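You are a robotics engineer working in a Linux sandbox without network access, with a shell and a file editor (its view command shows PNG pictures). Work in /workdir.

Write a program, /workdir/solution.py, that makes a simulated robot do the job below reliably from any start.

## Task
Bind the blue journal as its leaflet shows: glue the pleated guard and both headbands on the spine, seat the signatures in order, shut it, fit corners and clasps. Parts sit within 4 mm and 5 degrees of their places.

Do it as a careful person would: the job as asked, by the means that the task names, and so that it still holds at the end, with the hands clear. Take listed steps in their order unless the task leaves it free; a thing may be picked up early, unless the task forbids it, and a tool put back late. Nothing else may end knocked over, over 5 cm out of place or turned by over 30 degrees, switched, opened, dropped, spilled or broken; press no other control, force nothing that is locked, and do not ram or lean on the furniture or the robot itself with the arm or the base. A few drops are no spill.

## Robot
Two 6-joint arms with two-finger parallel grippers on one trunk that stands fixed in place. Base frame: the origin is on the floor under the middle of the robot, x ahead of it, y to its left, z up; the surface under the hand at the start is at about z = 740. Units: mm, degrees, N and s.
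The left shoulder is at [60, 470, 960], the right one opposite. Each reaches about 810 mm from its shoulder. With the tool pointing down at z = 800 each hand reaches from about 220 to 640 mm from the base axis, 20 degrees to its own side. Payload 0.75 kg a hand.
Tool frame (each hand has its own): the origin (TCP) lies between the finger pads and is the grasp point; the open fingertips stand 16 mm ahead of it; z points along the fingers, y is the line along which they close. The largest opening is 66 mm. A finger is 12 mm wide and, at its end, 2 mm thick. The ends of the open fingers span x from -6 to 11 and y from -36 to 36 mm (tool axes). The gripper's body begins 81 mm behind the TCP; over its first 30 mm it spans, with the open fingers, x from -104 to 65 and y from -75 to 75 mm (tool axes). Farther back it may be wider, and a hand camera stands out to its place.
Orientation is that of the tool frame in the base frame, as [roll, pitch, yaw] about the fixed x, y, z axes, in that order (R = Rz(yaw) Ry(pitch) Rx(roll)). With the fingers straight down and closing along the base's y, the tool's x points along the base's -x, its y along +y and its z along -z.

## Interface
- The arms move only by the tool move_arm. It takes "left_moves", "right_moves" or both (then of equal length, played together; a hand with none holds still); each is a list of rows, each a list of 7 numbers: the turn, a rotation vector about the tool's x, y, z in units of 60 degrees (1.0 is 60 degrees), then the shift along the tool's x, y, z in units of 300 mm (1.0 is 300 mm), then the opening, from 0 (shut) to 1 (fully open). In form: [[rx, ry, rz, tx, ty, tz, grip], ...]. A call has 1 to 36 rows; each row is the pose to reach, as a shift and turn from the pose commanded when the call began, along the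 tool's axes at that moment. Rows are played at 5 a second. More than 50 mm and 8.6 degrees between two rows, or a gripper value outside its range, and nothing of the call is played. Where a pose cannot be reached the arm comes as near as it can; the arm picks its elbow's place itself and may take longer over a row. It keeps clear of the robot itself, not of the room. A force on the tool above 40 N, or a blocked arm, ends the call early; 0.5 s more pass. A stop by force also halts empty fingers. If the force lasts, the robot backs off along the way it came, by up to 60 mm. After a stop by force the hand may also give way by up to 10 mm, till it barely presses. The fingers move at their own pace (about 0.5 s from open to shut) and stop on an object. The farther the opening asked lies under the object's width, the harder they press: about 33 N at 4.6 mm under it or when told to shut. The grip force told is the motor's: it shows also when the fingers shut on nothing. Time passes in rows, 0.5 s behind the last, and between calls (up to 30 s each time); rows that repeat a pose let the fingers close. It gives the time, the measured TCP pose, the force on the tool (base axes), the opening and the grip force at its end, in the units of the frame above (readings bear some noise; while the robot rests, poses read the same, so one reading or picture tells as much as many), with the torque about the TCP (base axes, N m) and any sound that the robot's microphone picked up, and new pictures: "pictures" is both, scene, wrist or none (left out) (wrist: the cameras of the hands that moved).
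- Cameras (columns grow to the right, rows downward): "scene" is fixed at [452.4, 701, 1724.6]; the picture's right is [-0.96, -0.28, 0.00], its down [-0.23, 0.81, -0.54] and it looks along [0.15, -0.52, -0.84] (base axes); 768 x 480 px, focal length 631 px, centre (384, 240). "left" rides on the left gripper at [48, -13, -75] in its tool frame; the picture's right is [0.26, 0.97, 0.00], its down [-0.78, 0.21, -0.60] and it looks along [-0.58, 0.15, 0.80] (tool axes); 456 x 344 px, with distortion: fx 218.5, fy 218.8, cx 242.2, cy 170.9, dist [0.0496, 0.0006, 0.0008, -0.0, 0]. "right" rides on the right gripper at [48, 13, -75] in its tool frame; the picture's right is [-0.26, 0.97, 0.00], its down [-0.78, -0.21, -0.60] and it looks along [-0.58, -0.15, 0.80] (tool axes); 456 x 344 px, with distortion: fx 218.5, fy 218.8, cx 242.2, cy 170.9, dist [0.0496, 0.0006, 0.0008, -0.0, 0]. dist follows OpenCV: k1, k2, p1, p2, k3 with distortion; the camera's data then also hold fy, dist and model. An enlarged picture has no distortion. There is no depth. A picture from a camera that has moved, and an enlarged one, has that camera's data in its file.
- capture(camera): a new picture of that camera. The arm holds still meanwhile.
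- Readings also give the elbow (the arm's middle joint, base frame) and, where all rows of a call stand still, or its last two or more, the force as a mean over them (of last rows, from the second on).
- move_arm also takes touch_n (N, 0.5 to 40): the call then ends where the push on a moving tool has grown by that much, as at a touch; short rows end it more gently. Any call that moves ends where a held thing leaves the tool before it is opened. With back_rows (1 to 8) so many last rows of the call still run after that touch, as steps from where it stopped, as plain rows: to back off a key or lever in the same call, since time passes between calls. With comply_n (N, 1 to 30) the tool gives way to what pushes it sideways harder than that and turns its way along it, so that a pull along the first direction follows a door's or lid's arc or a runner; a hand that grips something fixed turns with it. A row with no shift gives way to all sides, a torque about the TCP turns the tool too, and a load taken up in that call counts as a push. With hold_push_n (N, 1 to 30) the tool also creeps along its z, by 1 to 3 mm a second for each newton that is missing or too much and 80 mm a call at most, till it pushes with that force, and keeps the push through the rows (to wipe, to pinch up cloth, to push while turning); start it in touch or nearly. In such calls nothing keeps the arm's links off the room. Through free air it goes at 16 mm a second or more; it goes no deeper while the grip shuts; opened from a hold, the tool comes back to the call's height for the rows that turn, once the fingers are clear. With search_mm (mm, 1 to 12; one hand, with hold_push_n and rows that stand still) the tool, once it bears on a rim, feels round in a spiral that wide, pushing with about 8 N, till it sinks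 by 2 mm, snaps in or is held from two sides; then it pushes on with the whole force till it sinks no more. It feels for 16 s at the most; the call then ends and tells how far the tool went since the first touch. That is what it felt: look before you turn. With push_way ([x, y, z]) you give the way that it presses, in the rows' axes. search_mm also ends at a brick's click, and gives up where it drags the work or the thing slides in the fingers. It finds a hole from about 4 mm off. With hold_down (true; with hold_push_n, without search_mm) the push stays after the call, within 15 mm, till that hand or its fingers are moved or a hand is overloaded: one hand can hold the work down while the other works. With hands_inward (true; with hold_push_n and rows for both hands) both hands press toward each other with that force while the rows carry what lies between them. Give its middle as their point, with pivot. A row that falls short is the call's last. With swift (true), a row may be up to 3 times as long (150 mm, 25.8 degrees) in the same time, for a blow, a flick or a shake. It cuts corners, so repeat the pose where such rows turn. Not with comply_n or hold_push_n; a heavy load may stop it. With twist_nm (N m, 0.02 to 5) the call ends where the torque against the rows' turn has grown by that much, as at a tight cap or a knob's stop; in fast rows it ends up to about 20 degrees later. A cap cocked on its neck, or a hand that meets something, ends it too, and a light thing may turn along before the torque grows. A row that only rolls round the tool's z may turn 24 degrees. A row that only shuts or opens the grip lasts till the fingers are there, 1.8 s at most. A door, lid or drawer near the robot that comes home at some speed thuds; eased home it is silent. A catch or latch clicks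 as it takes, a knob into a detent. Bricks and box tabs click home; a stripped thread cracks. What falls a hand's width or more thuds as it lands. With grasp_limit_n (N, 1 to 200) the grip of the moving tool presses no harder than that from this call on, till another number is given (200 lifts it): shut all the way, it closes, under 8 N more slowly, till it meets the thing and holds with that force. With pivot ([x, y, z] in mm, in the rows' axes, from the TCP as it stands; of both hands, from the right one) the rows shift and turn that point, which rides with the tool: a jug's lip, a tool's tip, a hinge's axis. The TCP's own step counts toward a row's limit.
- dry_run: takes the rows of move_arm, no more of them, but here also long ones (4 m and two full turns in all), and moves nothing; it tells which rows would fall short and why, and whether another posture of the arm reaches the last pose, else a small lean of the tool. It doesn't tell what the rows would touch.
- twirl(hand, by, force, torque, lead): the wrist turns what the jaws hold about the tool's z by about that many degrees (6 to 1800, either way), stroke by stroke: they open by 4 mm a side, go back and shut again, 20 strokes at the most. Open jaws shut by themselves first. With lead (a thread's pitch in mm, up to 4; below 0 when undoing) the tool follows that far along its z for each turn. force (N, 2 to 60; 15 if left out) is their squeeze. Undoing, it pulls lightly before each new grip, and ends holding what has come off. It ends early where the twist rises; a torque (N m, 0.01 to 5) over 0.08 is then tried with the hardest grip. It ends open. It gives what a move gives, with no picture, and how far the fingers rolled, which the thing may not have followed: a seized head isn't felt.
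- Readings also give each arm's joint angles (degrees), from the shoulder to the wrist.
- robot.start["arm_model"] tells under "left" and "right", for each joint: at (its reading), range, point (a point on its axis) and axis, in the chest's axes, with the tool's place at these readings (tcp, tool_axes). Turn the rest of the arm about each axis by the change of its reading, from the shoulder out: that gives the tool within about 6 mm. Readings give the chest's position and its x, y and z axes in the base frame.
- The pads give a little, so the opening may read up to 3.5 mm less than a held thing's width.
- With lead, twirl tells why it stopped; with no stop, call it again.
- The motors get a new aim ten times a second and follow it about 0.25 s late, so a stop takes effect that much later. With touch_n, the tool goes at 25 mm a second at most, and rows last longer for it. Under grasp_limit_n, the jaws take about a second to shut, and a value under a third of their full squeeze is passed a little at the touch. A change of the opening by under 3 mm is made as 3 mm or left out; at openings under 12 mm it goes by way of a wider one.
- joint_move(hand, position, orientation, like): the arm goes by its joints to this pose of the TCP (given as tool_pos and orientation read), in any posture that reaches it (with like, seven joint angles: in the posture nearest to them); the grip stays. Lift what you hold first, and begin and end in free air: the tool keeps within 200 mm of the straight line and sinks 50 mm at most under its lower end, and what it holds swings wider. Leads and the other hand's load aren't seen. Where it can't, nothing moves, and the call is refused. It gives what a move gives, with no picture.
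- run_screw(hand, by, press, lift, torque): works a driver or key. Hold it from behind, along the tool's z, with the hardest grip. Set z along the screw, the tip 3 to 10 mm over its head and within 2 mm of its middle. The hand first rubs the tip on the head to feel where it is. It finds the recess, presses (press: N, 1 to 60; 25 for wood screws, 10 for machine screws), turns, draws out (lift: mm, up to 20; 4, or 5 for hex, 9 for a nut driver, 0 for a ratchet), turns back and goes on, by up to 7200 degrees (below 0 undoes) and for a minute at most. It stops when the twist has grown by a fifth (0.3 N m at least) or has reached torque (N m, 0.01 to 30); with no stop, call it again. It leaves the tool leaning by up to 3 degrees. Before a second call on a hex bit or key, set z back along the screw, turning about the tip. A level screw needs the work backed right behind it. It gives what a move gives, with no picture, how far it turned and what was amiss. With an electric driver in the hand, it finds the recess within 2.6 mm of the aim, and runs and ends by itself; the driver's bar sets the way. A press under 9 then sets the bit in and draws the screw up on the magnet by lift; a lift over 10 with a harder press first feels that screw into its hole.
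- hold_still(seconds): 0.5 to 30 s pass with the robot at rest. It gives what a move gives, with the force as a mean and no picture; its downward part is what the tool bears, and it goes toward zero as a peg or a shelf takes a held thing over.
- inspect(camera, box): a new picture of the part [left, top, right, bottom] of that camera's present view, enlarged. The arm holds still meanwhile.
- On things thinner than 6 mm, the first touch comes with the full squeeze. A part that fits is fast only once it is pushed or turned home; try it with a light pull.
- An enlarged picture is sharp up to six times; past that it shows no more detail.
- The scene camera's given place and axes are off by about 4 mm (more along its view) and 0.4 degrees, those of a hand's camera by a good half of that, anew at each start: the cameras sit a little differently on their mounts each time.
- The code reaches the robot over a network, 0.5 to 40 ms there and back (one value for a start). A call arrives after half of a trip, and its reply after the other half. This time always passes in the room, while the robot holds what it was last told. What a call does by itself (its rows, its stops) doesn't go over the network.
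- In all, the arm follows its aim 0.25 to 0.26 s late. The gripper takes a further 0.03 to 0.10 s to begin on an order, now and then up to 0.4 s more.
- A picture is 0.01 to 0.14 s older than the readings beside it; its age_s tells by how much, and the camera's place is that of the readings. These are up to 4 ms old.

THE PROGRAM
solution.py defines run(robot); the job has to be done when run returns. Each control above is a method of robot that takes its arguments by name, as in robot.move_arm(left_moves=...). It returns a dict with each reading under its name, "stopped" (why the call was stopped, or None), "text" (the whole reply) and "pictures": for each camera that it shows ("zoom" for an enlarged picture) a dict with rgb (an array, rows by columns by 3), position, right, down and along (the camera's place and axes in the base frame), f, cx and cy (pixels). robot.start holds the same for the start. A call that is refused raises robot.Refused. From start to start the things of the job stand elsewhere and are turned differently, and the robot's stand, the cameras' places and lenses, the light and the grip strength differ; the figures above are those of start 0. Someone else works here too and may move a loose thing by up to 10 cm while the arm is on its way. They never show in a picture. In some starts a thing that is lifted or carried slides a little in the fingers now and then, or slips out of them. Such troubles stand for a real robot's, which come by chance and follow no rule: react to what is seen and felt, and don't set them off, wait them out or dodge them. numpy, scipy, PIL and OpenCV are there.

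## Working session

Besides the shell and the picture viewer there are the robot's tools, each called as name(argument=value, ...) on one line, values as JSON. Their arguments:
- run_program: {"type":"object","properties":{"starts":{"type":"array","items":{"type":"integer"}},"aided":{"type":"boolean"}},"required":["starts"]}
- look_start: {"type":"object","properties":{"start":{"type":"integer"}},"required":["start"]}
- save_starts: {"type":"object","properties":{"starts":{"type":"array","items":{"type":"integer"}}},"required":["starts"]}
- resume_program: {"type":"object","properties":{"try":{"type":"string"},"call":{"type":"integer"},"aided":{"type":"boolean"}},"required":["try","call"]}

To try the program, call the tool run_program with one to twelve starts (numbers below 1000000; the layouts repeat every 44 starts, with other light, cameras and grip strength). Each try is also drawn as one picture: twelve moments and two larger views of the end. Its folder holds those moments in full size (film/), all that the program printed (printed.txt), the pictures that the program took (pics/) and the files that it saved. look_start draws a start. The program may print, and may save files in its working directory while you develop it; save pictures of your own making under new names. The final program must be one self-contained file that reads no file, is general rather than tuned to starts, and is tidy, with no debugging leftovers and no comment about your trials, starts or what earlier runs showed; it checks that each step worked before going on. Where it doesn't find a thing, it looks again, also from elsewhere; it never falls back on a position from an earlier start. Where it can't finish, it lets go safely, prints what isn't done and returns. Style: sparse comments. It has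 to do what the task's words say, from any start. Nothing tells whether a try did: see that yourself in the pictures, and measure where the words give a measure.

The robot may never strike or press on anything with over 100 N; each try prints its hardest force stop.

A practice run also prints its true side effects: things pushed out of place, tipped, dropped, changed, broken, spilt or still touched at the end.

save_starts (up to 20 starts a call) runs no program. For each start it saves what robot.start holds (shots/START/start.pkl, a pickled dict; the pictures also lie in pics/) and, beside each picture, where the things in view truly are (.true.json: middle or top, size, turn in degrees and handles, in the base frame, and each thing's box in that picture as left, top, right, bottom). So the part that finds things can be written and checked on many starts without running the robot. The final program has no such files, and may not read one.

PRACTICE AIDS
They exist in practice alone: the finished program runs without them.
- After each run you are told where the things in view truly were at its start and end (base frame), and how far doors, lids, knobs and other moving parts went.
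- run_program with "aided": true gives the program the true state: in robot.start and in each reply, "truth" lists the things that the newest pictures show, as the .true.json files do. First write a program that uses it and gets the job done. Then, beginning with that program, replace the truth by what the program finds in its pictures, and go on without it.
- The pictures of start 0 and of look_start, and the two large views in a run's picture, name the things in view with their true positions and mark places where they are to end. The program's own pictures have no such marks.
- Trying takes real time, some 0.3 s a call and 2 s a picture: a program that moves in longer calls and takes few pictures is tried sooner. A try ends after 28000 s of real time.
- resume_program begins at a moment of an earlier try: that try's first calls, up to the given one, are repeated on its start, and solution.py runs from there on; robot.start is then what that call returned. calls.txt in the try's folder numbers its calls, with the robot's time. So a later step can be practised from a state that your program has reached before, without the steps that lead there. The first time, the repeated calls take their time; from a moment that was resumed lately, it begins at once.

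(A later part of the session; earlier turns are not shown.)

```bash
cd /workdir && cat src/g_find.py src/f_bench.py
```

```text
# ---------------------------------------------------------------- finding the loose parts

UPRIGHT, ON_SIDE, UPTURNED = np.eye(3), rot(90 * Y), rot(180 * Y)
LOOSE = {GUARD: ('pleated guard', 1), BAND: ('headband', 2), CLASP: ('clasp', 2)}
FACES = {GUARD: [(UPRIGHT, 180)], BAND: [(UPRIGHT, 180), (ON_SIDE, 360)], CLASP: [(UPRIGHT, 180), (ON_SIDE, 360)]}
TILTS = np.array([rot((a, b, 0)) for a, b in product(range(-32, 33), repeat=2)
                  if 0 < np.hypot(a, b) <= 32 and (a * b == 0 or a % 8 == b % 8 == 0)])
# Pleats and stripes repeat by this much, so a fit may be off by one of them.
REPEAT = {GUARD: PITCH, BAND: 4.4}
# Where the right hand looks for loose parts: the spot on the binding board, distance, dip and direction.
OUTLOOKS = [((10, -280), 380, 65, 0), ((-130, -260), 340, 78, 0), ((-130, -20), 340, 70, 30), ((140, -280), 280, 60, 45),
            ((-90, -370), 260, 88, 0), ((60, -380), 260, 60, -35), ((190, -130), 300, 60, 30), ((0, -60), 330, 60, 45),
            ((-110, -330), 260, 60, 60), ((-110, 150), 380, 55, 60)]
SURE = 0.63
BARE = ('wood', 'mat', 'block', 'cream', 'lining')


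def on_deck(p, margin=0):
    return (np.abs(p[..., 0] + 20) < 142 - margin) & (np.abs(p[..., 1]) < 390 - margin)


def tipping(T):
    """The turn by which a lying part is off the level."""
    up = T[:3, np.abs(T[2, :3]).argmax()]
    return unit(np.cross(Z, up * np.sign(up[2]))) * np.degrees(np.arccos(min(abs(up[2]), 1)))


def lying(part, mm, degrees):
    """How unsure the pose of a lying part is: it slides and turns on what bears it, and rocks if it is tipped over an edge."""
    tilt = tipping(part.T)
    tipped = np.linalg.norm(tilt) > 2
    rock = np.r_[0, 0, 0, unit(tilt) * degrees / 40] * tipped
    cov = turned(spread((mm, mm, mm / (4 if tipped else 40)), (0.03, 0.03, degrees)), rot(tilt)) + np.outer(rock, rock)
    reach = carry(part.p - part.middle)
    return reach @ cov @ reach.T


class Chart:
    """A view laid out on a level grid over the binding board, to tell parts by their colours."""

    def __init__(self, view, world, board, middle, reach, step, wood=None):
        x, y = np.meshgrid(*(np.arange(m - r, m + r, step) for m, r in zip(middle, reach)))
        self.view, self.step, self.points = view, step, np.dstack([x, y, np.full_like(x, DECK + 8)])
        p = apply(board.T, self.points)
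        self.uv, depth = view.project(p)
        seen, stuff = view.inside(self.uv, 1) & (depth > 20) & (np.linalg.norm(p - view.camera.p, axis=-1) < 520), np.full(x.shape, -1)
        stuff[seen] = view.cast(world, self.uv[seen])[2]
        self.bare, self.mat = (cv2.erode(np.uint8(np.isin(stuff, [STUFF.index(name) for name in names])), np.ones((3, 3), np.uint8))
                               for names in (BARE, ['mat']))
        colour, deck = np.log(view.sample(self.uv) + 14), stuff == STUFF.index('wood')
        self.wood = np.median(colour[deck], 0) if wood is None and deck.any() else wood
        red, green, blue = (colour - (np.log(COLOUR['wood']) if self.wood is None else self.wood)).transpose(2, 0, 1)
        pink = red + blue - 2 * green
        glare = deck & (colour[..., :2].min(-1) > np.log(256))
        self.cues = {BAND: pink > 0.24, CLASP: (pink < -0.19) & (red - green > -0.22) | glare,
                     GUARD: (blue - red > 0.08) & (red - green > -0.17) & (red < -0.35)}
        self.cloth = (blue - red > 0.15) & (red > -0.3)
        self.pale = (pink > 0.14) & (red > -0.8) | self.cloth & (self.mat > 0)

    def hints(self, shape):
        """Spots that have the colours of that kind of part while nothing known stands there."""
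        least, usual = {BAND: (4, 35), CLASP: (20, 130), GUARD: (120, 650)}[shape]
        _, _, stats, middles = cv2.connectedComponentsWithStats(self.bare * (self.pale if shape is BAND else self.cues[shape]))
        blobs = [(abs(np.log(area / usual)), k) for k, area in enumerate(stats[:, 4]) if k and least <= area < 4 * usual]
        return [self.points[0, 0] + self.step * np.r_[middles[k], 0] for _, k in sorted(blobs)[:5]]

    def single_out(self, shape):
        """Keeps to the patch of the part's colour that is largest and nearest the middle; an upturned headband shows its cloth."""
        self.patches = []
        for cue in self.cues[shape], self.cloth:
            mask = cv2.morphologyEx(cue * self.bare, cv2.MORPH_CLOSE, np.ones((5, 5), np.uint8))
            n, labels, stats, middles = cv2.connectedComponentsWithStats(mask)
            off = np.linalg.norm(middles / len(mask) - 0.5, axis=1)
            best = 1 + np.argmax(stats[1:, 4] * np.exp(-(off[1:] / 0.2) ** 2)) if n > 1 else -1
            self.patches.append((labels == best) & (self.bare > 0))
        return self

    def cells(self, part):
        """The cells that the telling bits of the part would cover, and the patch of their colour."""
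        stuff, upturned = self.view.cast([part], self.uv.reshape(-1, 2))[2].reshape(self.bare.shape), bool(part.R[2, 2] < -0.7)
        return (stuff >= 0) & ((stuff == STUFF.index('cloth')) == upturned) & (self.bare > 0), self.patches[upturned]

    def overlap(self, part):
        covered, patch = self.cells(part)
        return (2 * (covered & patch).sum() + 10) / (covered.sum() + patch.sum() + 20)

    def offset(self, part):
        """The shift (board frame) that would bring the part onto the patch."""
        covered, patch = self.cells(part)
        return self.points[patch].mean(0) - self.points[covered].mean(0) if covered.any() and patch.any() else np.zeros(3)


class Finder(Bench):
    def ground(self, p):
        """The height of what lies under points (board frame)."""
        case = apply(inv(self.board.T), np.vstack([c.corners for c in self.covers]))
        on_case = ((p[..., :2] > case.min(0)[:2]) & (p[..., :2] < case.max(0)[:2])).all(-1)
        return np.where(on_case, 0, np.where(on_deck(p), DECK, MAT))

    def rests(self, shape, spot, R):
        """The ways for a part to lie with its middle about over the spot: flat, or tipped over an edge (board frame)."""
        under = (shape.probes - shape.middle) @ R.T
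        under = under[under[:, 2] < under[:, 2].min() + 3]
        sides = ConvexHull(under[:, :2]).equations
        under = under[(under[:, :2] @ sides[:, :2].T + sides[:, 2]).max(1) > -1.2]
        under = under[np.argsort(under[:, 2])]
        under, spot, ways = under[np.unique(under[:, :2] // 1.5, axis=0, return_index=True)[1]], spot * [1, 1, 0], {}
        shifts = np.vstack([np.zeros(3), box(2.5, 2.5, 0)[::2]])
        for shift, ground in zip(shifts, self.ground(under + spot + shifts[:, None])):
            high, low = ground.max(), ground.min()
            borne = under[ground == high, :2]
            flat = (borne.min(0) < 0).all() and (borne.max(0) > 0).all()
            if (flat, high) not in ways:
                tilt, height = UPRIGHT, high - ((shape.corners - shape.middle) @ R[2]).min()
                if not flat:
                    p = under @ TILTS.transpose(0, 2, 1) + spot + shift
                    foot, prop = (low - p[..., 2]).max(1), np.where(self.ground(p) == high, high - p[..., 2], -99).max(1)
                    k = np.argmin(np.maximum(foot, prop) + 2 * np.abs(foot - prop))
                    tilt, height = TILTS[k], max(foot[k], prop[k])
                ways[flat, high] = pose(spot + height * Z - tilt @ R @ shape.middle, tilt @ R)
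        return ways

    def resting(self, shape, spot, R):
        return next(iter(self.rests(shape, spot, R).values()))

    def guesses(self, chart, part, spot, faces):
        """Level poses of the part near the spot that would cover the chart's patch."""
        shape = part.shape
        for face, turn in faces:
            found = []
            for R in (rot(yaw * Z) @ face for yaw in range(0, turn, 5 if shape is GUARD else 10)):
                part.local = pose([*spot[:2], DECK + 8] - R @ shape.middle, R)
                for _ in range(2):
                    part.local = pose(chart.offset(part)) @ part.local
                found.append((chart.overlap(part), part.local))
            yield from (local for _, local in sorted(found, key=lambda option: -option[0])[:3])

    def lays(self, shape, view, local):
        """The ways for a part to rest so that the view shows it about as at that pose."""
        eye, R, ways = apply(inv(self.board.T), view.camera.p), rot(-tipping(local)) @ local[:3, :3], {}
        ray = apply(local, shape.middle) - eye
        for height in np.ptp(shape.corners @ R[2]) / 2 + np.r_[MAT:DECK + 1, 0]:
            for way, rest in self.rests(shape, eye + ray * (height - eye[2]) / ray[2], R).items():
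                miss = abs(apply(rest, shape.middle)[2] - height)
                if miss < ways.get(way, (1.2,))[0]:
                    ways[way] = miss, rest
        return [rest for _, rest in ways.values()]

    def near_edge(self, part):
        return np.ptp(self.ground(apply(part.local, part.shape.probes) + box(3, 3, 0)[:, None])) > 0

    def identify(self, charts, part, spot):
        """Lays the part where it fits the charts best near the spot; gives how well that is."""
        world, views = self.things(), [chart.view for chart in charts]
        earlier = {view.camera: (view.camera.T, spread(1.5, 0.01)) for view in views[:-1]}

        def tried(local, doubt):
            part.local = local
            search(views, [part], world, part, lying(part, doubt, min(2 + 2 * doubt, 6)), 700)
            fit = refine(views, [part], world, {part: (self.board.T @ local, lying(part, 2 + doubt, 6)), **earlier})
            whole = sum(e.weight.sum() * e.spacing for e in outline(views, [part], [], margin=-1e4))
            score = fit.share() * min(fit.length()[1] / (0.6 * whole + 1), 1)
            score = score ** 0.75 * np.mean([chart.overlap(part) for chart in charts]) ** 0.25
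            for camera, (T, _) in earlier.items():
                camera.T = T
            return score, part.local, fit.cov[part] + 0.2 / len(views) ** 2 * lying(part, 2, 6)

        shape, rank = part.shape, lambda options: sorted(options, key=lambda option: -option[0])
        lying_on = lambda faces: [tried(rest, doubt) for chart in charts for local in self.guesses(chart, part, spot, faces)
                                  for rest in self.lays(shape, chart.view, local) for doubt in (0.4, 1 + shape.radius / 20)]
        found = rank(lying_on(FACES[shape]))
        if shape is BAND and not any(score > 0.5 for score, _, _ in found):
            found = rank(found + lying_on([(UPTURNED, 180)]))
        shifts = {way * REPEAT.get(shape, 0) for way in (0, 1, -1)}
        found = rank(tried(rest, 0.5) for score, local, _ in found[:3] if score > 0.3 for shift in shifts
                     for rest in self.lays(shape, views[-1], local @ pose(shift * Y)))
        if not found:
            return 0
        score, part.local, cov = found[0]
        part.cov, part.play = (turned(c, self.board.R.T) for c in (cov, lying(part, 0.3, 0.3)))
        return score

    def of(self, shape):
        return [part for part in self.parts if part.shape is shape]

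    def missing(self, shapes=LOOSE):
        return [shape for shape in shapes if len(self.of(shape)) < LOOSE[shape][1]]

    def settled(self, part):
        """Whether the part lies flat on the binding board, so that it rides along."""
        p = apply(inv(self.board.T), part.corners)
        return p[:, 2].min() > DECK - 1.5 and on_deck(p, -20).all() and on_deck(p.mean(0), 4)

    def doubt(self, part):
        """A loose part will be sought anew; another one will be looked for round where it was."""
        if part.shape in LOOSE and (part.parent is self.board or part.middle[2] < LEVEL + 60):
            self.parts.remove(part)
        else:
            part.cov = part.cov + 100 * part.play

    def look(self, hands, things=(), spots=None):
        """Also notices loose parts that are no longer where they lay."""
        fit = super().look(hands, things, spots)
        for part in self.things(things):
            if part.shape in LOOSE and part.parent is self.board and fit.length(part)[1] > 90 and fit.share(part) < 0.3 * fit.share():
                self.note('GONE', None, part=part, share=fit.share(part), n=fit.length(part)[1])
                self.doubt(part)
        return fit

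    def close_up(self, hand, shape, spot, wood):
        reach = shape.radius + 14
        view = hand.picture(apply(self.board.T, spot + box(reach, reach, 8)))
        view.camera, view.blinds = Frame(view.camera.T), [Body(b.name, b.shape, b.T) for b in self.arms() + [self.trunk]]
        level = spot + (spot - apply(inv(self.board.T), view.camera.p)) * (spot[2] - DECK - 8) / (view.camera.p[2] - LEVEL - spot[2])
        return Chart(view, self.things() + view.blinds, self.board, level, (reach, reach), reach / 36, wood).single_out(shape)

    def spot_parts(self, hand):
        """Adds the missing parts that the hand sees; a doubtful one gets a second look from the side."""
        view, leads = self.look([hand]).views[0], []
        whole = Chart(view, self.everything() + [self.trunk], self.board, (30, -15), (260, 455), 3)
        for shape in self.missing():
            sure = len(self.of(shape))
            for spot in whole.hints(shape):
                if sure < LOOSE[shape][1]:
                    part, chart = Body(LOOSE[shape][0], shape, parent=self.board), self.close_up(hand, shape, spot, whole.wood)
                    score = self.identify([chart], part, spot)
                    self.note('lead', chart.view, hand, part=part, score=score, spot=spot)
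                    leads.append((score, part, chart))
                    sure += score > SURE
        for score, part, chart in sorted(leads, key=lambda lead: -lead[0]):
            spot = apply(part.local, part.shape.middle)
            known = any((np.abs(apply(inv(other.T), part.middle) - other.shape.middle) < other.shape.high - other.shape.middle + 2).all()
                        for other in self.parts)
            if known or score < 0.4 or not self.missing([part.shape]):
                continue
            found, first = score > SURE, (part.local, part.cov, part.play)
            if not found or self.near_edge(part):
                around = np.vstack([np.zeros(3), 12 * np.array([X, -X, Y, -Y])])
                seen_from = np.degrees(np.arctan2(*(part.middle - chart.view.camera.p)[1::-1]))
                sides = sorted((70, -45, 15), key=lambda yaw: -min(abs(yaw - seen_from), 70))
                poses = (self.viewpoint(hand, part.middle + 6 * Z, 200 + part.shape.radius, 52, yaw, around=around) for yaw in sides)
                if any(T is not None and self.get_to(hand, T) for T in poses):
                    self.look([hand])
                    second = self.close_up(hand, part.shape, spot, whole.wood)
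                    again = self.identify([chart, second], part, spot)
                    self.note('second', second.view, hand, part=part, score=again, spot=spot)
                    found = again > 0.47 or score > SURE + 0.1
< truncated 28 characters > <= 0.47:
                        part.local, part.cov, part.play = first
            if found:
                self.parts.append(part)

    def survey(self, shapes=LOOSE):
        """Looks from one place after the other till all parts of these kinds are known."""
        hand = self.right
        for spot, distance, dip, yaw in OUTLOOKS:
            T = self.viewpoint(hand, apply(self.board.T, [*spot, DECK + 10]), distance, dip, yaw) if self.missing(shapes) else None
            if T is not None and self.get_to(hand, T):
                if not hand.held and hand.grip < 1:
                    hand.jaws(66)
                self.spot_parts(hand)

    def read_rack(self, signatures):
        """Sorts the signatures into the rack's slots by the colours of their tabs."""
        hand = self.left
        T = self.viewpoint(hand, apply(self.board.T, [-10, RACK[2] - 30, 75]), 260, 62, -15)
        if T is None:
            raise Trouble('the rack cannot be seen')
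        self.travel(hand, T)
        self.look([hand])
        view = hand.picture(np.vstack([s.corners[s.corners[:, 2] > LEVEL + 50] for s in signatures]))
        patch = np.array(list(product((-5, 0, 5), range(-8, 9, 2), (96, 100, 104)))) + [-10, 0, DECK]
        cost = np.zeros((len(ORDER), len(RACK)))
        for (i, colour), (j, y) in product(enumerate(ORDER), enumerate(RACK)):
            seen = tone(view.sample(view.project(apply(self.board.T, patch + [TAB[colour], y, 0]))[0][None])[0])
            cost[i, j] = np.percentile(np.linalg.norm((seen - tone(COLOUR[colour]))[:, 1:], axis=1), 15)
        for signature, j in zip(signatures, linear_sum_assignment(cost)[1]):
            signature.local = signature.origin = pose([-10, RACK[j], DECK])
        self.note('rack', view, hand, slots=linear_sum_assignment(cost)[1], cost=cost.min(1), next=np.sort(cost, 1)[:, 1])


# ---------------------------------------------------------------- the bench: what is where, and how to get there

FLAT = spread((1, 1, 0.02), (0.01, 0.01, 0.7))
APART, PALM_ROOM = 72, 5


def lean(angle, yaw=0):
    """The tool's axes when its fingers lean away from the robot."""
    return rot(yaw * Z) @ rot(-angle * Y) @ DOWN


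def placed(bodies):
    return [(b.shape, b.T) for b in bodies]


def in_sight(eye, target, solids, but):
    """Whether nothing lies between the eye and the target, but within that distance of it."""
    far = np.linalg.norm(target - eye)
    return all(shape.cast(apply(inv(T), eye), ((target - eye) / far @ T[:3, :3])[None])[0][0] > far - but for shape, T in solids)


class Bench:
    def __init__(self, robot):
        self.robot = robot
        self.left, self.right = self.hands = Hand(robot, 'left'), Hand(robot, 'right')
        self.left.mate, self.right.mate = self.right, self.left
        self.scene = Frame(picture_pose(robot.start['pictures']['scene']))
        self.scene_cov = spread(4, 0.4)
        self.table = Body('table', TABLE, pose([500, 0, LEVEL]))
        self.board = Body('binding board', BOARD, pose([500, 90, LEVEL]))
        self.spine = Body('case', SPINE, parent=self.board)
        self.spine.cov = self.spine.play = 0.2 * FLAT
        self.covers = [Body('front board', FRONT, parent=self.spine), Body('back board', BACK, parent=self.spine)]
        for cover, yaw in zip(self.covers, (0, 180)):
            cover.local = pose(R=rot(yaw * Z)) @ pose(23 * Y)
            cover.cov = cover.play = spread(0.01, (1, 0.01, 0.01))
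        self.trunk = Body('trunk', TRUNK)
        self.parts, self.obstacles = [], [self.trunk]

    def add(self, name, shape, local, cov, play=0.1 * FLAT):
        part = Body(name, shape, self.board.T @ local, self.board)
        part.cov, part.play, part.origin, part.seating = cov, play, local, (cov, play)
        self.parts.append(part)
        return part

    def things(self, but=()):
        """All that stands on the table."""
        return [b for b in [self.table, self.board, self.spine] + self.covers + self.parts
                if b not in but and not any(b.rides(h.tool) for h in self.hands)]

    def arms(self):
        return [b for h in self.hands for b in h.fingers + h.limbs + [h.palm, h.held] if b]

    def everything(self):
        return self.things() + self.arms()

    # -- seeing

    def scene_view(self, points=None):
        return zoomed(self.robot, 'scene', self.robot.start['pictures']['scene'], self.scene, points, 4)

    def find(self, thing, marks, radius, yaws):
        """Finds the binding board or the case in the scene camera's view, by those marks on it."""
        view, before = self.scene_view(), (thing.T, self.scene.T)
        thing.T = scan(view, marks, self.things(), thing, radius, 7, yaws)[0][1]
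        search([view], marks, self.everything(), thing, 4 * FLAT)
        ends = [box(140, (0, y), 10) for y in (390, -390)] if thing is self.board else [box(90, 140, (0, 110))]
        views = [view] + [self.scene_view(apply(thing.T, end)) for end in ends]
        priors = {thing: (thing.T, 16 * FLAT), self.scene: (self.scene.T, self.scene_cov)}
        fit = refine(views, marks, self.everything(), priors)
        self.note('find', None, what=thing.name, share=fit.share(), p=thing.p, yaw=heading(thing.T))
        if fit.share() < 0.5:
            thing.T, self.scene.T = before
            return False
        self.scene_cov = spread(0.5, 0.03)
        return True

    def find_board(self, radius, yaws, but=()):
        marks = [b for b in self.marks() if b not in but]
        if not (self.find(self.board, marks, radius, yaws) or self.find(self.board, marks, 300, range(-32, 33, 4))):
            raise Trouble('the binding board is not to be found')
        self.doubt_hands()

    def doubt_hands(self):
        """The hands are calibrated by the binding board, so they take over what is unsure about its place."""
        for hand in self.hands:
            hand.cov[6:12, 6:12] += spread((1.5, 1.5, 0), (0, 0, 0.2))

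    def marks(self):
        """The things whose places are known well enough to find a camera by them."""
        return [b for b in self.things([self.table]) if b.cov is None or np.trace(b.cov[:3, :3]) < 3]

    def locate(self, hand):
        """Finds the hand from its whole view, and gives that."""
        view, world, marks = hand.picture(), self.everything(), self.marks()
        T, cov = hand.prior()
        best = 0, T
        for k in range(3):
            hand.tool.T = T
            if k or np.trace(cov[:3, :3]) > 9:
                search([view], marks, world, hand.tool, cov * (1 + k), tries=3000)
                search([view], marks, world, hand.tool, spread(2, 0.7))
            fit = refine([view], marks, world, {hand.tool: (T, cov)})
            if fit.share() > best[0]:
                best = fit.share(), hand.tool.T
            if fit.share() > 0.62:
                break
        hand.tool.T = best[1] if best[0] > 0.45 else T
        self.note('locate', view, hand, share=best[0], n=fit.length()[1], d=gap_between(best[1], T))
        if best[0] <= 0.45 and fit.length()[1] > 500:
            raise Trouble('the binding board is not where it was')
        return view

    def look(self, hands, things=(), spots=None):
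        """Fits the hands and the things to new pictures of the spots (lists of points; else the things themselves)."""
        views, priors = [], {}
        for hand in hands:
            priors[hand.tool] = hand.prior()
            views += [self.locate(hand)] + [hand.picture(p) for p in spots or [b.corners for b in things]]
        world = self.everything()
        seen = self.marks() + [b for b in things if b not in self.marks()]
        priors.update({thing: (thing.T, turned(thing.cov + thing.play, thing.parent.R)) for thing in things})
        was = {frame: frame.local for frame in priors}

        def fitted(priors):
            for frame in priors:
                frame.local = was[frame]
            for thing in things:
                if np.trace(priors[thing][1]) > 12:
                    search(views, [b for b in world if b.rides(thing)], world, thing, priors[thing][1], 2500)
            return refine(views, seen, world, priors, widths=(5, 3, 1.8)), {frame: frame.local for frame in priors}, priors

        fit, poses, priors = fitted(priors)
        for thing in things:
            if fit.share(thing) < 0.62:
                stray = 200 * thing.play if thing.stray is None else thing.stray
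                strayed = fitted({**priors, thing: (priors[thing][0], priors[thing][1] + turned(stray, thing.parent.R))})
                if strayed[0].share(thing) > fit.share(thing) + 0.12:
                    self.note('STRAYED', None, what=thing.name, was=fit.share(thing), now=strayed[0].share(thing))
                    fit, poses, priors = strayed
        for frame, local in poses.items():
            frame.local = local
        for hand in hands:
            hand.learn(hand.tool.T, fit.cov[hand.tool])
        for thing in things:
            thing.cov = turned(fit.cov[thing], thing.parent.R.T)
        for v in views:
            self.note('look', v, fit=fit, things=things, priors=priors, was=was, last=v is views[-1])
        return fit

    def note(self, *a, **k):
        pass

    # -- moving

    def room(self, hand, T, gap=None, but=(), most=25.0):
        """How far the gripper at T, and what it holds, is from the things on the table and from the robot."""
        gap = hand.gap if gap is None else gap
        *mine, palm = hand.solids(T, gap)
        most, others = min(most, 3 * hand.leeway(T, gap)), placed(self.things(but) + self.obstacles)
        if hand.held and hand.held not in but:
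            mine.append((hand.held.shape, T @ hand.held.local))
        return clearance(mine, others, clearance([palm], others, most + PALM_ROOM) - PALM_ROOM)

    def apart(self, hand, T):
        """How far the gripper at T is from the other one."""
        return clearance(hand.solids(T, hand.gap), placed(hand.mate.fingers + [hand.mate.palm]), APART)

    def bottom(self, hand, T):
        solids = hand.solids(T, 66) + ([(hand.held.shape, T @ hand.held.local)] if hand.held else [])
        return min(apply(P, shape.corners)[:, 2].min() for shape, P in solids)

    def top(self):
        return max(b.corners[:, 2].max() for b in self.things())

    def raised(self, hand, T, height):
        """T lifted till nothing of the hand is under that height; it leans and draws in as far as the reach asks for."""
        inward = unit((shoulder(hand.side) - T[:3, 3]) * [1, 1, 0])
        axis = T[:3, 1] * np.sign(np.cross(T[:3, 2], T[:3, 1]) @ inward)
        for k in range(30):
            P = nudge(T, np.r_[10 * max(k - 6, 0) * inward, 6 * min(k, 6) * axis])
            P = above(P, max(height - self.bottom(hand, P), 0))
            if hand.ease(P) > 4:
                return P
        return T

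    def free(self, hand, start, path, need):
        dense = [hand.true_pose(q) for a, b in zip([hand.joints_for(start)] + path, path) for q in ((a + b) / 2, b)]
        least = min(self.apart(hand, start), APART) - 6
        return all(self.room(hand, T, most=need + 1) > need and self.apart(hand, T) > least for T in dense)

    def route(self, hand, start, T):
        """Joint angles from start to T through free air: directly where there is room, else over the top."""
        first, last = (min(0.7 * self.room(hand, P) - 1, 16) for P in (start, T))
        path = hand.arc(start, T)
        if self.free(hand, start, path, max(min(first, last), min(np.linalg.norm(T[:3, 3] - start[:3, 3]) / 6 - 15, 12))):
            return path
        for height in self.top() + np.array([-75, -45, -10, 25, 85]):
            A, B = self.raised(hand, start, height), self.raised(hand, T, height)
            up, over, down = hand.straight(start, A, 22), hand.arc(A, B), hand.straight(B, T, 18)
            if self.free(hand, A, over, 16) and self.free(hand, start, up, first) and self.free(hand, B, down, last):
                return up + over + over[-1:] + down
        return None

    def get_to(self, hand, T, may_ask=True):
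        """Moves to T, if there is a free way; the other hand makes way where it has to."""
        if hand.adrift:
            hand.step(hand.tool.T)
        path = self.route(hand, hand.meant, T) if self.apart(hand, T) >= APART else None
        if path is None:
            return may_ask and self.get_to(hand.mate, self.parking(hand.mate, [0]), False) and self.get_to(hand, T, False)
        if not hand.follow(path + path[-1:]):
            raise Trouble(f'the {hand.name} arm fell short on its way')
        hand.adapt(0.35)
        return True

    def travel(self, hand, T):
        if not self.get_to(hand, T):
            raise Trouble(f'the {hand.name} arm has no free way')

    def parking(self, hand, turns=(-30, -55, 0, 25)):
        """A pose over the hand's own side of the table that is, as far as can be, out of the scene camera's way."""
        spots = apply(self.board.T, list(product((-180, -20, 140), range(-400, 401, 100), [0])))
        options = []
        for turn in turns:
            R = rot(turn * hand.side * Z)
            T = pose(shoulder(hand.side) + R @ [270, 0, 60], R @ lean(0))
            arm = hand.solids(T, 66) + [(LIMB, P) for P in limbs(hand.side, inverse(hand.side, T))]
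            options.append((sum(not in_sight(self.scene.p, p, arm, 0) for p in spots), T))
        return min(options, key=lambda option: option[0])[1]

    def park(self):
        for hand in sorted(self.hands, key=lambda hand: -hand.tool.p[2]):
            self.travel(hand, self.parking(hand))

    def viewpoint(self, hand, target, distance, dip, yaw, busy=(), around=((0, 0, 0),)):
        """A pose from which the hand's camera sees the target from about that distance and direction, clear of the busy solids."""
        camera, solids, options = hand.camera.local, placed(self.things() + [self.trunk]), []
        for more, up, side, steeper, turn in product(range(0, 250, 25), (0.4, 0.25, 0.55), (0, -0.4, 0.4),
                                                     (0, -10, 10, 20, -20, 35), (0, -15, 15, -35, 35)):
            cost = more / 50 + abs(up - 0.4) * 3 + abs(side) + abs(steeper) / 12 + abs(turn) / 18
            options.append((cost, distance + more, (side, -up, 1), dip + steeper, yaw + turn))
        for _, far, spot, down, way in sorted(options):
            sight = camera[:3, :3] @ unit(np.array(spot))
            level = DOWN @ sight
            R = lean(np.degrees(np.arctan2(-level[2], level[0])) - down)
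            R = rot((way - np.degrees(np.arctan2((R @ sight)[1], (R @ sight)[0]))) * Z) @ R
            T = pose(target - R @ (camera[:3, 3] + sight * far), R)
            if (hand.ease(T) > 8 and all(in_sight(apply(T, camera[:3, 3]), target + d, solids, 15) for d in around)
                    and self.room(hand, T) > 20 and clearance(hand.solids(T, hand.gap), busy, APART + 6) > APART + 5):
                return T
        return None
```

```bash
cd /workdir && cat src/h_grasp.py; cat src/c_models.py
```

```text
# ---------------------------------------------------------------- taking and setting down

Hold = namedtuple('Hold', 'point axis width cost')
Grip = namedtuple('Grip', 'pose width opening approach twist', defaults=(None, 0))
Plan = namedtuple('Plan', 'cost grip goal awkwardness')
HOLDS = {
    GUARD: [Hold((x, 0, 9), Y, 37.4, abs(x) / 15) for x in (0, -20, 20, -40, 40)],
    BAND: [Hold((x, 0, z), Y, 36, abs(x) / 2 + (z - 10) / 3) for x in (0, -2, 2, -4, 4) for z in (10, 13, 15)],
    CLASP: [Hold((0, 0, -6), Y, 57.8, 0)],
    CORNER: [Hold((-8, 0, -5), Y, 7.2, 0)],
    BOTTLE: [Hold((0, 0, 70), rot(a * Z) @ Y, 34, 0) for a in range(0, 180, 15)],
    **{SIGNATURES[colour]: [Hold((tab + x, 0, 100), Y, 4.8, abs(x) / 4) for x in (0, -3, 3)] for colour, tab in TAB.items()}}
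# For moving a part out of an awkward place.
SPARE_HOLDS = {
    GUARD: HOLDS[GUARD] + [Hold((x, 0, 13), Y, 37.4, 1 + abs(x) / 15) for x in (0, -30, 30, -55, 55)],
    BAND: [Hold((x, 0, z), Y, 36, abs(x) / 4) for x, z in ((0, 10), (0, 13), *product((-4.5, 4.5), (10, 5)))]
    + [Hold((0, y, z), X, 8, abs(y) / 8) for y, z in ((0, 11), (-9, 11), (9, 11), (0, 5))]
    + [Hold((x, 0, 8), Z, 16, 1) for x in (-4.5, 4.5)],
    CLASP: HOLDS[CLASP] + [Hold((0, y, -1), X, 15.8, 1 + abs(y) / 15) for y in (0, -15, 15)]}


def stances(part):
    """The ways to lay a loose part down, upright first."""
    return [UPRIGHT] + [ON_SIDE, ON_SIDE.T] * (part.shape is not GUARD) + [UPTURNED] * bool(part.R[2, 2] < -0.5)


def pinching(point, R):
    return pose(np.asarray(point, float) - R @ PINCH, R)


def slant(T):
    return np.degrees(np.arccos(np.clip(-T[2, 2], -1, 1)))


def strain(hand, T):
    """The cost of how far the hand leans at T, and how near it is to the ends of its reach there or a little higher."""
    return (slant(T) / 25) ** 2 + 80 / max(min(hand.ease(above(T, up)) for up in (0, 25)), 0.01)


def close_ups(shape, poses):
    """Lists of points to be seen together: a part at those poses, and each end of the guard."""
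    points, x = np.vstack([apply(T, shape.corners) for T in poses]), np.tile(shape.corners[:, 0], len(poses))
    return [points] + [points[way * x > 70] for way in (1, -1) if shape is GUARD]


class Handler(Finder):
    def plan(self, hand, part, goals, holds=None, lift=25, yielding=(), twist=0):
        """The best Plan to take the part and bring it to one of the goals (given by its index); its cost is inf if there is none.

        With a twist, the fingers come turned by that much; they swing the part round as they shut, or hold it askew."""
        options = []
        for hold in holds or HOLDS[part.shape]:
            start = nudge(part.T @ pose(hold.point), np.r_[0, 0, 0, twist * Z]) @ inv(pose(hold.point))
            across = unit(np.cross(hold.axis, Z if abs(hold.axis[2]) < 0.5 else X))
            for z in (rot(turn * hold.axis) @ across for turn in range(0, 360, 5)):
                for y in (hold.axis, -hold.axis) if start[2, :3] @ z < -0.45 else ():
                    G = pinching(hold.point, np.c_[np.cross(y, z), y, z])
                    first = min(hand.ease(over(start @ G, up)) for up in (0, lift))
                    for k, goal in enumerate(goals) if first > 2 else ():
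                        ease = min(first, *(hand.ease(above(goal @ G, up)) for up in (0, lift))) if slant(goal @ G) < 63 else 0
                        if ease > 2:
                            pick = (slant(start @ G) / 25) ** 2
                            cost = pick + (slant(goal @ G) / 25) ** 2 + 80 / ease + hold.cost
                            options.append((cost, pick + 80 / first, start @ G, G, hold.width, k))
        best = Plan(np.inf, None, None, np.inf)
        for cost, pick, T, G, width, k in sorted(options, key=lambda option: option[0])[:700]:
            if cost < best.cost:
                cost += self.squeeze(hand, goals[k] @ G, (width - 1, width + 4), [part, *yielding], 0, 2 * (best.cost - cost)) / 2
            for spare in (10, 6, 4, 2.5) if cost < best.cost else ():
                opening, tight = min(width + 2 * spare + abs(twist) / 2, 66), 2 / spare - 0.2
                tight += self.squeeze(hand, T, [opening], [], 0.7, best.cost - cost - tight)
                if cost + tight < best.cost:
                    best = Plan(cost + tight, Grip(G, width, opening, inv(part.T) @ T, abs(twist)), k, pick + tight)
        self.note('plan', None, what=part.name, n=len(options), **(dict(twist=twist) if twist else {}), **(dict(cost=best.cost, awk=best.awkwardness, slants=[slant(T @ best.grip.pose) for T in (part.T, goals[best.goal])], at=apply(best.grip.pose, PINCH), open=best.grip.opening) if best.grip else {}))
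        return best

    def squeeze(self, hand, T, gaps, but, least, most):
        """The cost of how tight it is for the gripper at T and over it; inf under the least room or over the most cost."""
        cost = 0
        for up, gap in product((0, 10, 25, 50), gaps):
            room = self.room(hand, over(T, up), gap, but, 4) if cost < most else 0
            if room <= least:
                return np.inf
            cost = max(cost, 3 / room - 0.75)
        return cost

    def entry(self, hand, T, gap):
        """How far over T the gripper is free to move about."""
        return next((up for up in range(4, 120, 2) if all(
            self.room(hand, pose(d) @ over(T, up), gap, most=2) > 1.5 for d in 3 * np.array([X, -X, Y, -Y]))), 120)

    def hover(self, hand, T, height):
        return next((over(T, up) for up in range(int(height), 0, -5) if hand.ease(over(T, up)) > 3), T)

    def see(self, hands, part, also=(), spots=None):
        """Looks, and makes sure that the part is there."""
        fit = self.look(hands, [part, *also], spots)
        if fit.share(part) < 0.3 and fit.length(part)[1] > 60:
            raise Trouble(f'the {part.name} is not where it was')
        return fit

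    def check_on(self, hand, part):
        try:
            self.see([hand], part)
        except Trouble:
            self.doubt(part)
            raise

    def take(self, hand, part, grip, force=200, lift=35):
        """A loose part is lifted away from the binding board's near edge, which may jut out over the table's."""
        try:
            self.reach_for(hand, part, grip)
            hand.jaws(0, grasp_limit_n=force)
            self.note('take', None, hand, part=part, end=gap_between(part.T @ grip.approach, hand.tool.T), gap=hand.gap)
            skews = np.radians(np.linspace(0, grip.twist))
            misses = np.abs((grip.width + 11 * np.sin(skews)) / np.cos(skews) - 0.8 - hand.gap)
            if misses.min() > 2.2:
                raise Trouble(f'the fingers missed the {part.name}')
        except Trouble:
            self.doubt(part)
            raise
        self.clasped(hand, part, grip._replace(pose=between(grip.pose, grip.approach, misses.argmin() / len(misses))))
        up = self.hover(hand, hand.meant, lift)
        inward = pose(max(-105 - apply(inv(self.board.T), part.middle)[0], 0) * self.board.R[:, 0]) @ up
        free = part.shape in LOOSE and all(self.room(hand, between(hand.meant, inward, t), most=2) > 1 for t in (0.25, 0.5, 0.75, 1))
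        hand.line(inward if free and hand.ease(inward) > 3 else up, 7)

    def reach_for(self, hand, part, grip):
        at = lambda up: over(part.T @ grip.approach, up)
        hand.jaws(grip.opening)
        up = max(self.entry(hand, at(0), grip.opening), 8)
        self.travel(hand, self.hover(hand, at(0), up + 40))
        self.see([hand], part)
        self.travel(hand, self.hover(hand, at(0), up + 12))
        run = (at(0) - at(12))[:3, 3]
        hand.settle(at(up), run, tries=1)
        self.see([hand], part)
        if hand.ease(at(0)) < 0 or self.room(hand, at(0), most=1) < -0.7:
            raise Trouble(f'the {part.name} has to be taken in another way')
        hand.settle(at(up), run, 0.9)
        hand.step(at(0))

    def clasped(self, hand, part, grip):
        """The shut fingers have centred the part and squared it to their faces."""
        if part.shape in LOOSE and part.parent is self.board:
            part.origin = part.local
        part.taken = inv(self.board.T) @ hand.tool.T
        sway = np.sqrt(turned(part.cov, hand.tool.R.T @ part.parent.R)[4, 4]) + part.shape.radius / 200
        part.attach(hand.tool)
        hand.held, hand.held_gap = part, hand.gap
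        off = gap_between(part.local @ grip.approach @ pose(PINCH), pose(PINCH)) * [1, 0, 1, 0, 1, 0]
        part.local = nudge(pose(PINCH), off) @ inv(grip.pose @ pose(PINCH))
        reach, up = carry(part.local[:3, 3] - PINCH), hand.tool.R[2]
        swung = grip.twist * np.array([np.r_[0, 0, 0, up / 5], np.r_[np.cross(up, Y) / 3, 0, 0, 0]])
        part.cov = reach @ (spread((0.8, 0.25, 0.8), (0.3, sway, 0.4)) + swung.T @ swung) @ reach.T
        part.play = reach @ spread((0.3, 0.05, 0.3), (0.05, part.shape.radius / 300, 0.05)) @ reach.T
        part.stray = reach @ spread((4, 0.5, 4), (0.5, 8, 0.5)) @ reach.T

    def watch(self, hand, target, T, yaw=70):
        """Sets the other hand where it sees the target while this one works at T; gives the hands that see it."""
        helper = hand.mate
        busy = [solid for up in (0, 60) for solid in hand.solids(above(T, up), 66)]
        view = self.viewpoint(helper, target, 230, 25, -yaw * helper.side, busy)
        if view is None:
            return [hand]
        elsewhere = (np.abs(gap_between(view, helper.meant)) > [30, 30, 30, 7, 7, 7]).any()
        if elsewhere or clearance(helper.solids(helper.meant, 66), busy, APART) < APART:
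            if helper.gap < 60:
                helper.jaws(66)
            self.travel(helper, view)
        return [hand, helper]

    def approach(self, hand, there, target, T):
        """Goes there, with the other hand set to watch; if that has had to make way, it comes back."""
        for _ in range(2):
            eyes = self.watch(hand, target, T)
            post = hand.mate.goal
            self.travel(hand, there)
            if hand.mate.goal is post:
                return eyes
            self.note('sent away', None)
        return [hand]

    def bring(self, hand, goal, up, also=(), run=-12 * Z):
        """Brings what the hand holds to that height over its goal, a function that gives the pose it is to have."""
        part = hand.held
        target = lambda: goal() @ inv(part.local)
        spots = lambda: close_ups(part.shape, [part.T, goal()])
        eyes = self.approach(hand, self.hover(hand, pose(-2 * run * [1, 1, 0]) @ target(), up + 30),
                             apply(above(goal(), up), part.shape.middle), target())
        self.see(eyes, part, [self.spine, *also], spots())
        self.travel(hand, pose(-run) @ above(target(), up))
        hand.settle(above(target(), up), run, tries=1)
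        self.see(eyes, part, [self.spine, *also], spots())
        hand.settle(above(target(), up), run)
        self.note('bring', None, hand, part=part, miss=gap_between(above(target(), up), hand.tool.T))

    def lower(self, hand, T, end):
        """Goes down in short steps to that height over T, unless it is held up; gives how far it stays above that."""
        start, up = hand.meant, hand.meant[2, 3] - T[2, 3]
        for height in np.linspace(up, end, int((up - end) / 3) + 2)[1:]:
            hand.step(between(start, above(T, end), (up - height) / (up - end)))
            lag = hand.tool.p[2] - hand.meant[2, 3]
            self.note('down', None, miss=np.r_[height, hand.tool.p - hand.meant[:3, 3]])
            if lag > 4.5 + 2 * (height < up - 12):
                break
            hand.adapt(0.5 * (height > 1 and lag < 1.5))
        self.note('lower', None, hand, part=hand.held, miss=gap_between(hand.tool.T, T))
        return hand.tool.p[2] - T[2, 3] - end

    def edge_over(self, hand, T):
        """Moves sideways, just above the glue, till the hand is over T; gives how far it is still off."""
        for tries_left in (2, 1, 0):
            miss = (T[:3, 3] - hand.tool.p) * [1, 1, 0]
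            off, touching = np.linalg.norm(miss @ self.spine.R * [1, 0.7, 0]), hand.tool.p[2] < T[2, 3] + 1
            self.note('down', None, miss=np.r_[tries_left, hand.tool.p - T[:3, 3]])
            if off < 1 or not tries_left or (touching and off < 1.8):
                return off * (not touching)
            hand.step(above(pose(miss) @ hand.meant, 2 * touching))

    def release(self, hand, parent, up=40):
        part, hand.held = hand.held, None
        part.attach(parent)
        part.cov, part.play, part.stray = spread(1, 1), spread(0.2, 0.3), None
        gaps = [hand.held_gap + more for more in (13, 9, 7)]
        hand.jaws(next((gap for gap in gaps if self.room(hand, hand.tool.T, gap, [part], 1) > 0.5), gaps[-1]))
        hand.line(self.hover(hand, hand.meant, up), 8)

    def set_down(self, hand, local, up=10):
        """Puts what the hand holds at that pose on the binding board.

        A loose part that touches early again and again, with all the others in view, merely hangs askew and is let go."""
        part = hand.held
        target = lambda: self.board.T @ local @ inv(part.local)
        self.travel(hand, self.hover(hand, target(), up + 25))
        known = len(self.parts)
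        self.see([hand], part)
        if len(self.parts) < known:
            raise Trouble('something has been moved')
        aims = [target()]
        if part is self.bottle:
            across = unit(np.cross(target()[:3, 1], Z))
            aims = [self.board.T @ part.taken] + [pose(aside * across) @ target() for aside in (0, -2, 2)]
        for T in aims:
            hand.settle(above(T, up), tolerance=0.9)
            if self.lower(hand, T, -2) < 6 + 4 * part.balked:
                break
            hand.line(above(T, up), 6)
        else:
            part.balked += part.shape in LOOSE
            self.unsettle(part.shape in LOOSE)
            raise Trouble(f'the {part.name} cannot be set down there')
        self.release(hand, self.board, up + 35)
        if part.shape in LOOSE:
            local = self.resting(part.shape, apply(local, part.shape.middle), rot(-tipping(local)) @ local[:3, :3])
        part.local, part.cov, part.play, part.balked = local, 3 * FLAT, 0.1 * FLAT, 0
        self.check_on(hand, part)

    def free_places(self, hand, part, face):
        """For each turn of the part, the roomiest place on the binding board that is in good reach.

        A headband is stood up on the open back board, where the hand has room to lean; it is laid there with its roll in reach."""
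        cover = self.covers[1]
        inward = (shoulder(hand.side) - apply(cover.T, 74 * Y)) * [1, 1, 0]
        high = part.shape is BAND and face is not UPRIGHT and cover.R[2, 2] > 0.99 and np.linalg.norm(inward) < 530
        spots = np.array(list(product(range(-100, 101, 10), range(-370, -139, 10), [DECK])))
        if high:
            spots = apply(self.spine.local @ cover.local, [(x, 74, 0) for x in (0, 25, -25, 50, -50)])
        others = apply(inv(self.board.T), np.vstack([apply(b.T, b.shape.probes) for b in self.things([part, self.table])]))
        tree = cKDTree(others[others[:, 2] > spots[0, 2] + 2, :2])
        far = np.linalg.norm((apply(self.board.T, spots) - shoulder(hand.side))[:, :2], axis=1)
        for R in (rot(yaw * Z) @ face for yaw in range(0, 360, 30)):
            foot = spots[:, None] + (part.shape.probes[::len(part.shape.probes) // 40] - part.shape.middle) @ R.T
            room = np.minimum(tree.query(foot[..., :2])[0].min(1), 70) * on_deck(foot, 6).all(1)
            best = np.argmax(room - np.maximum(far - 500, 0) / 4 - 1000 * (room < 10))
            if room[best] >= 10 and not (high and R[:, 2] @ unit(inward) < -0.2):
                yield self.resting(part.shape, spots[best], R)

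    def place_for(self, hand):
        """A free place for the loose part in the hand."""
        def cost(place):
            T = self.board.T @ place @ inv(part.local)
            return strain(hand, T) + min(self.squeeze(hand, T, [hand.gap + 5], [part], 0, 10), 99) + 4 * (place[2, 2] < 0.5)

        part = hand.held
        self.survey()
        return min([place for face in stances(part) for place in self.free_places(hand, part, face)] or [part.origin], key=cost)

    def rearrange(self, part, limit=np.inf):
        """Moves a loose part to a free place on the binding board, upright if it can; False if it can't be taken.

        One that lay on its side is let go leaning a little, and rocks onto its foot."""
        faces = [rot(-10 * part.R[2, 0] * Y)] + stances(part)[1:] if part.R[2, 2] < 0.5 else [UPRIGHT]
        hands = sorted(self.hands, key=lambda hand: abs(part.p[1] - shoulder(hand.side)[1]) - 150 * (hand is self.right))
        for twist, hand, face in product((0, 28, -28) if limit == np.inf else [0], hands, faces):
            places = list(self.free_places(hand, part, face))
            holds = [hold for hold in SPARE_HOLDS[part.shape] if not twist or hold.width < part.shape.radius]
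            plan = self.plan(hand, part, [self.board.T @ place for place in places], holds, twist=twist)
            if plan.cost < limit:
                self.take(hand, part, plan.grip)
                self.set_down(hand, self.place_for(hand) if twist else places[plan.goal])
                return True
        return False

    def drag(self, goal):
        """Slides the binding board to that pose, one hand on a corner stand and one on the rack."""
        grips = {self.right: Grip(pinching((-95, STANDS[1], 5), lean(0)), 4, 20),
                 self.left: Grip(pinching((-42, RACK[-1], -8), rot(-2 * X) @ lean(0)), 18, 24)}
        for hand, grip in grips.items():
            hand.jaws(grip.opening)
            self.travel(hand, above(self.board.T @ grip.pose, 100))
            self.look([hand])
            T = self.board.T @ grip.pose
            hand.settle(above(T, 90), tolerance=1.5, tries=2)
            hand.line(above(T, 22), 10)
            self.look([hand], spots=[T[:3, 3] + box(25, 25, 25)])
            hand.settle(above(T, 12), -8 * Z, 1.0, 3)
            hand.step(T)
            hand.jaws(0, grasp_limit_n=200)
            if abs(hand.gap - grip.width) > 2.5:
                raise Trouble('there is no hold on the binding board')
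        self.unsettle()
        marks = apply(inv(self.board.T), [hand.tool.p for hand in grips])
        for _ in range(3):
            now, meant = self.board.T, [hand.meant for hand in grips]
            far = np.linalg.norm(apply(goal, marks) - apply(now, marks), axis=1).max()
            if far < 2.5:
                break
            steps = [between(now, goal, t) @ inv(now) for t in np.linspace(0, 1, int(far / 6) + 2)[1:]]
            try:
                play({hand: hand.orders([hand.joints_for(D @ T) for D in steps]) for hand, T in zip(grips, meant)})
            finally:
                ends = np.array([hand.tool.p for hand in grips])
                a, b = np.diff(ends, axis=0)[0], np.diff(marks, axis=0)[0]
                R = rot(np.degrees(np.arctan2(a[1], a[0]) - np.arctan2(b[1], b[0])) * Z)
                self.board.T = pose([*(ends.mean(0) - R @ marks.mean(0))[:2], LEVEL], R)
        self.note('drag', None, miss=gap_between(self.board.T, goal), p=self.board.p)
        for hand in grips:
            hand.relax()
        for hand, grip in grips.items():
            hand.jaws(grip.opening)
            hand.shift(100 * Z, 10)
        self.doubt_hands()

    def unsettle(self, all_of_them=False):
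        """Loose parts that don't lie wholly on the binding board will have to be found anew."""
        for part in self.things():
            if part.shape in LOOSE and part.parent is self.board and (all_of_them or not self.settled(part)):
                self.doubt(part)


# ---------------------------------------------------------------- the parts (mm)

def box(x, y, z):
    return np.array([(a, b, c) for a in span(x) for b in span(y) for c in span(z)], float)


def span(a):
    return (-a, a) if np.isscalar(a) else a


def prism(profile, axis, ends):
    return np.array([np.insert(np.array(p, float), axis, e) for p in profile for e in span(ends)])


def drum(radii, heights, centre=(0, 0)):
    turn = np.arange(20) * np.pi / 10
    return np.array([(centre[0] + r * np.cos(a), centre[1] + r * np.sin(a), z)
                     for r, z in zip(np.broadcast_to(radii, len(heights)), heights) for a in turn])


def cover_shape(label):
    """The hinge is the x axis; the open cover lies along +y with its inner face at z = 0."""
    solids = [(box(85, (0, 112), (-4, 0)), 'navy'), (box(80.3, (3, 107.5), (0, 0.1)), 'cream')]
    solids += [(box((x - 11, x + 11), (90.5, 112.3), (-4.3, 0.3)), 'brown') for x in (-32, 32)]
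    if label:
        solids.append((box(33.2, (25.1, 75), (0.1, 0.2)), 'green', 0.5))
    return Shape(solids, 1)


def signature_shape(colour):
    tab = TAB[colour]
    return Shape([(prism([(-1, 0), (1, 0), (1.85, 3), (1.85, 90), (-1.85, 90), (-1.85, 3)], 0, 73), 'paper'),
                  (box((tab - 10, tab + 10), 2.4, (81, 105)), colour, 2)])


def palm_shape(side):
    """The gripper's body, its two cameras and the wrist."""
    sizes = [((-26, 24), 75, (-105, -81)), ((-36, 24), 30, (-160, -100)), ((-104, -30), 26, (-140, -88)),
             ((24, 65), (-1 * side, -25 * side), (-100, -72)), ((40, 76), (-1 * side, -25 * side), (-141, -100)),
             (26, 30, (-230, -150))]
    return Shape([(box(*size), 'black', 0) for size in sizes])


# The binding board's origin is the top of the spine where the case lies in the middle of its block.
LEVEL, DECK, MAT = 774.0, -26.0, -34.0
RACK, STANDS, HOLDER = (198, 236, 274, 312, 350), (-285, -345), (65, -335)
ORDER = ('red', 'yellow', 'green', 'blue', 'purple')
TAB = {colour: 24 * (k - 2) for k, colour in enumerate(ORDER)}
PITCH = 7.2

TABLE = Shape([(box((-208, 600), 900, (MAT - 30, MAT)), 'mat', 0)])
BOARD = Shape([(box((-162, 122), 390, (-32, DECK)), 'wood', 0.5), (box(95, 100, (DECK, -4)), 'block', 0.5),
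               (drum(24, (DECK, 20), HOLDER), 'cork', 0.5)]
              + [(box((-60, 40), (y + 3 * w, y + 9 * w), (DECK, -4.5)), 'cork', 0.3) for y in RACK for w in (1, -1)]
              + [(box((-140, -50), (y - 2, y + 2), (DECK, 14)), 'steel') for y in STANDS], 1)
SPINE = Shape([(box(85, 23, (-4, 0)), 'navy'), (box(83.4, 21.1, (0, 0.1)), 'lining')], 1)
FRONT, BACK = cover_shape(True), cover_shape(False)
SIGNATURES = {colour: signature_shape(colour) for colour in ORDER}
GUARD = Shape([(box(75.5, 18.7, (0, 2)), 'grey')] + [(box((73.7 * w, 75.5 * w), 18.7, (0, 15)), 'grey', 3) for w in (1, -1)]
              + [(prism([(y - 0.7, 0), (y + 0.7, 0), (y + 0.7, 15.2), (y, 19.2), (y - 0.7, 15.2)], 0, 75.5), 'grey')
                 for y in PITCH * (np.arange(6) - 2.5)])
BAND = Shape([(box(4, 17.9, (0.85, 11.35)), 'cloth'), (box(3.2, 17.2, (0, 1)), 'cloth', 0),
              (prism([(x * w, z) for w in (1, -1) for x, z in ((4, 11.35), (4, 12), (3.24, 14.35), (1.24, 15.8))], 1, 18), 'stripe')]
             + [(box(3.99, (17.7 * w, 17.89 * w), (0.86, 11.3)), 'cloth', 1.5) for w in (1, -1)])
CLASP = Shape([(box(7.9, 28.9, (0, 1.4)), 'brass'), (drum((4.5, 4.5, 2.7), (1.4, 2.4, 4.4)), 'brass', 0)]
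              + [(prism(np.array(leg) * [w, 1], 0, 7.9), 'brass') for w in (1, -1)
                 for leg in ([(28.9, 0), (27.5, 0), (27.5, -14.9), (28.9, -14.9)],
                             [(28.9, -14.9), (27.5, -14.9), (29.1, -19.3), (29.9, -19.3)])])
CORNER = Shape([(box((-24, 1.6), 3.42, (0, 1.2)), 'brass'), (box((0, 1.6), 3.42, (-24, 0)), 'brass')]
               + [(np.array([(x, w * (y - t), z) for t in (0, 1) for x, y, z in
                             ((0, 3.42, 0), (-24, 3.42, 0), (-22, 3.6, -4), (-2, 4.5, -24), (-0.5, 4.5, -24))]), 'brass')
                  for w in (1, -1)])
BOTTLE = Shape([(drum((10, 17, 17), (31, 37, 105)), 'white'), (drum(9.5, (17, 31)), 'green'), (drum((1.3, 3.7), (0, 17)), 'green')])

TRUNK = Shape([(box((-200, 150), 600, (600, 835)), 'black', 0)], 50)
LIMB = Shape([(box(48, 48, (-40, 335)), 'black', 0)])
BLADE = np.array([(8.7, -0.1, 16), (-1, -0.1, 16), (8.7, 2.15, 16), (-1, 2.15, 16), (18, 4.5, -30), (18, 22.3, -30),
                  (-26.6, 7.05, -55), (-26.6, 22, -55)])
HEEL = np.array([(x, y, z) for x, z in ((16, -30), (27.5, -46), (27.5, -53), (20, -59), (20, -81), (-24, -81), (-24, -52))
                 for y in (1.6 - z / 10, 26)])
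FINGERS = [Shape([(BLADE * [1, way, 1], 'black'), (HEEL * [1, way, 1], 'black', 0)]) for way in (1, -1)]
```

```bash
cd /workdir && cat lg; cat src/dbg.py 2>/dev/null | head -120 || cat dbg.py | head -120; ls; ls -d */069_start1103 069_start1103 2>/dev/null
```

```text
#!/bin/bash
# lg START [grep-regex] [width] [from-regex] [to-regex]: the newest log of that start
d=$(ls -d /workdir/runs/*_start$1 | tail -1); sed -n "/${4:-.}/,/${5:-ZZZZ}/p" $d/log.txt | grep -vE '^  >> [0-9]+ [a-z_]+  stops so far' | sed -E 's/ ?\(the readings are from.*//; s/; the commanded pose.*//; s/-0\.0/0/g; s/([ [])0\.0/\10/g; s/\.00\b//g' | grep -E "${2:-.}" | cut -c1-${3:-200}
__pycache__
base0.py
build.sh
cal.pkl
ck.py
dbg.py
dbg_old.py
dev.py
e.py
e1.py
e10.py
e11.py
e12.py
e13.py
e14.py
e15.py
e16.py
e17.py
e18.py
e19.py
e2.py
e3.py
e4.py
e5.py
e6.py
e7.py
e8.py
e9.py
e_old.py
ed.py
final.py
fing.pkl
fitp.py
fm.pkl
kin.py
lg
lp
ltr
mont.py
o.txt
o1.txt
o_rows.npy
off.py
p1.py
pics
probe.py
pv.py
rep.py
runs
shots
show.py
solution.py
solution_058.py
solution_066.py
src
src_ctx11
src_ctx12
src_ctx13
src_ctx14
src_ctx5
src_ctx6
src_ctx7
src_ctx8
src_ctx9
start0
t1.py
t10.py
t11.py
t12.py
t13.py
t14.py
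t15.py
t16.py
t17.py
t18.py
t19.py
t2.py
t20.py
t21.py
t22.py
t23.py
t24.py
t25.py
t26.py
t27.py
t28.py
t29.py
t3.py
t30.py
t31.py
t32.py
t4.py
t40.py
t41.py
t42.py
t43.py
t44.py
t45.py
t46.py
t47.py
t48.py
t49.py
t5.py
t50.py
t51.py
t52.py
t53.py
t6.py
t60.py
t61.py
t62.py
t63.py
t7.py
t70.py
t71.py
t72.py
t73.py
t74.py
t75.py
t76.py
t77.py
t8.py
t80.py
t81.py
t82.py
t9.py
v
x.py
x_tug.py
runs/069_start1103
```

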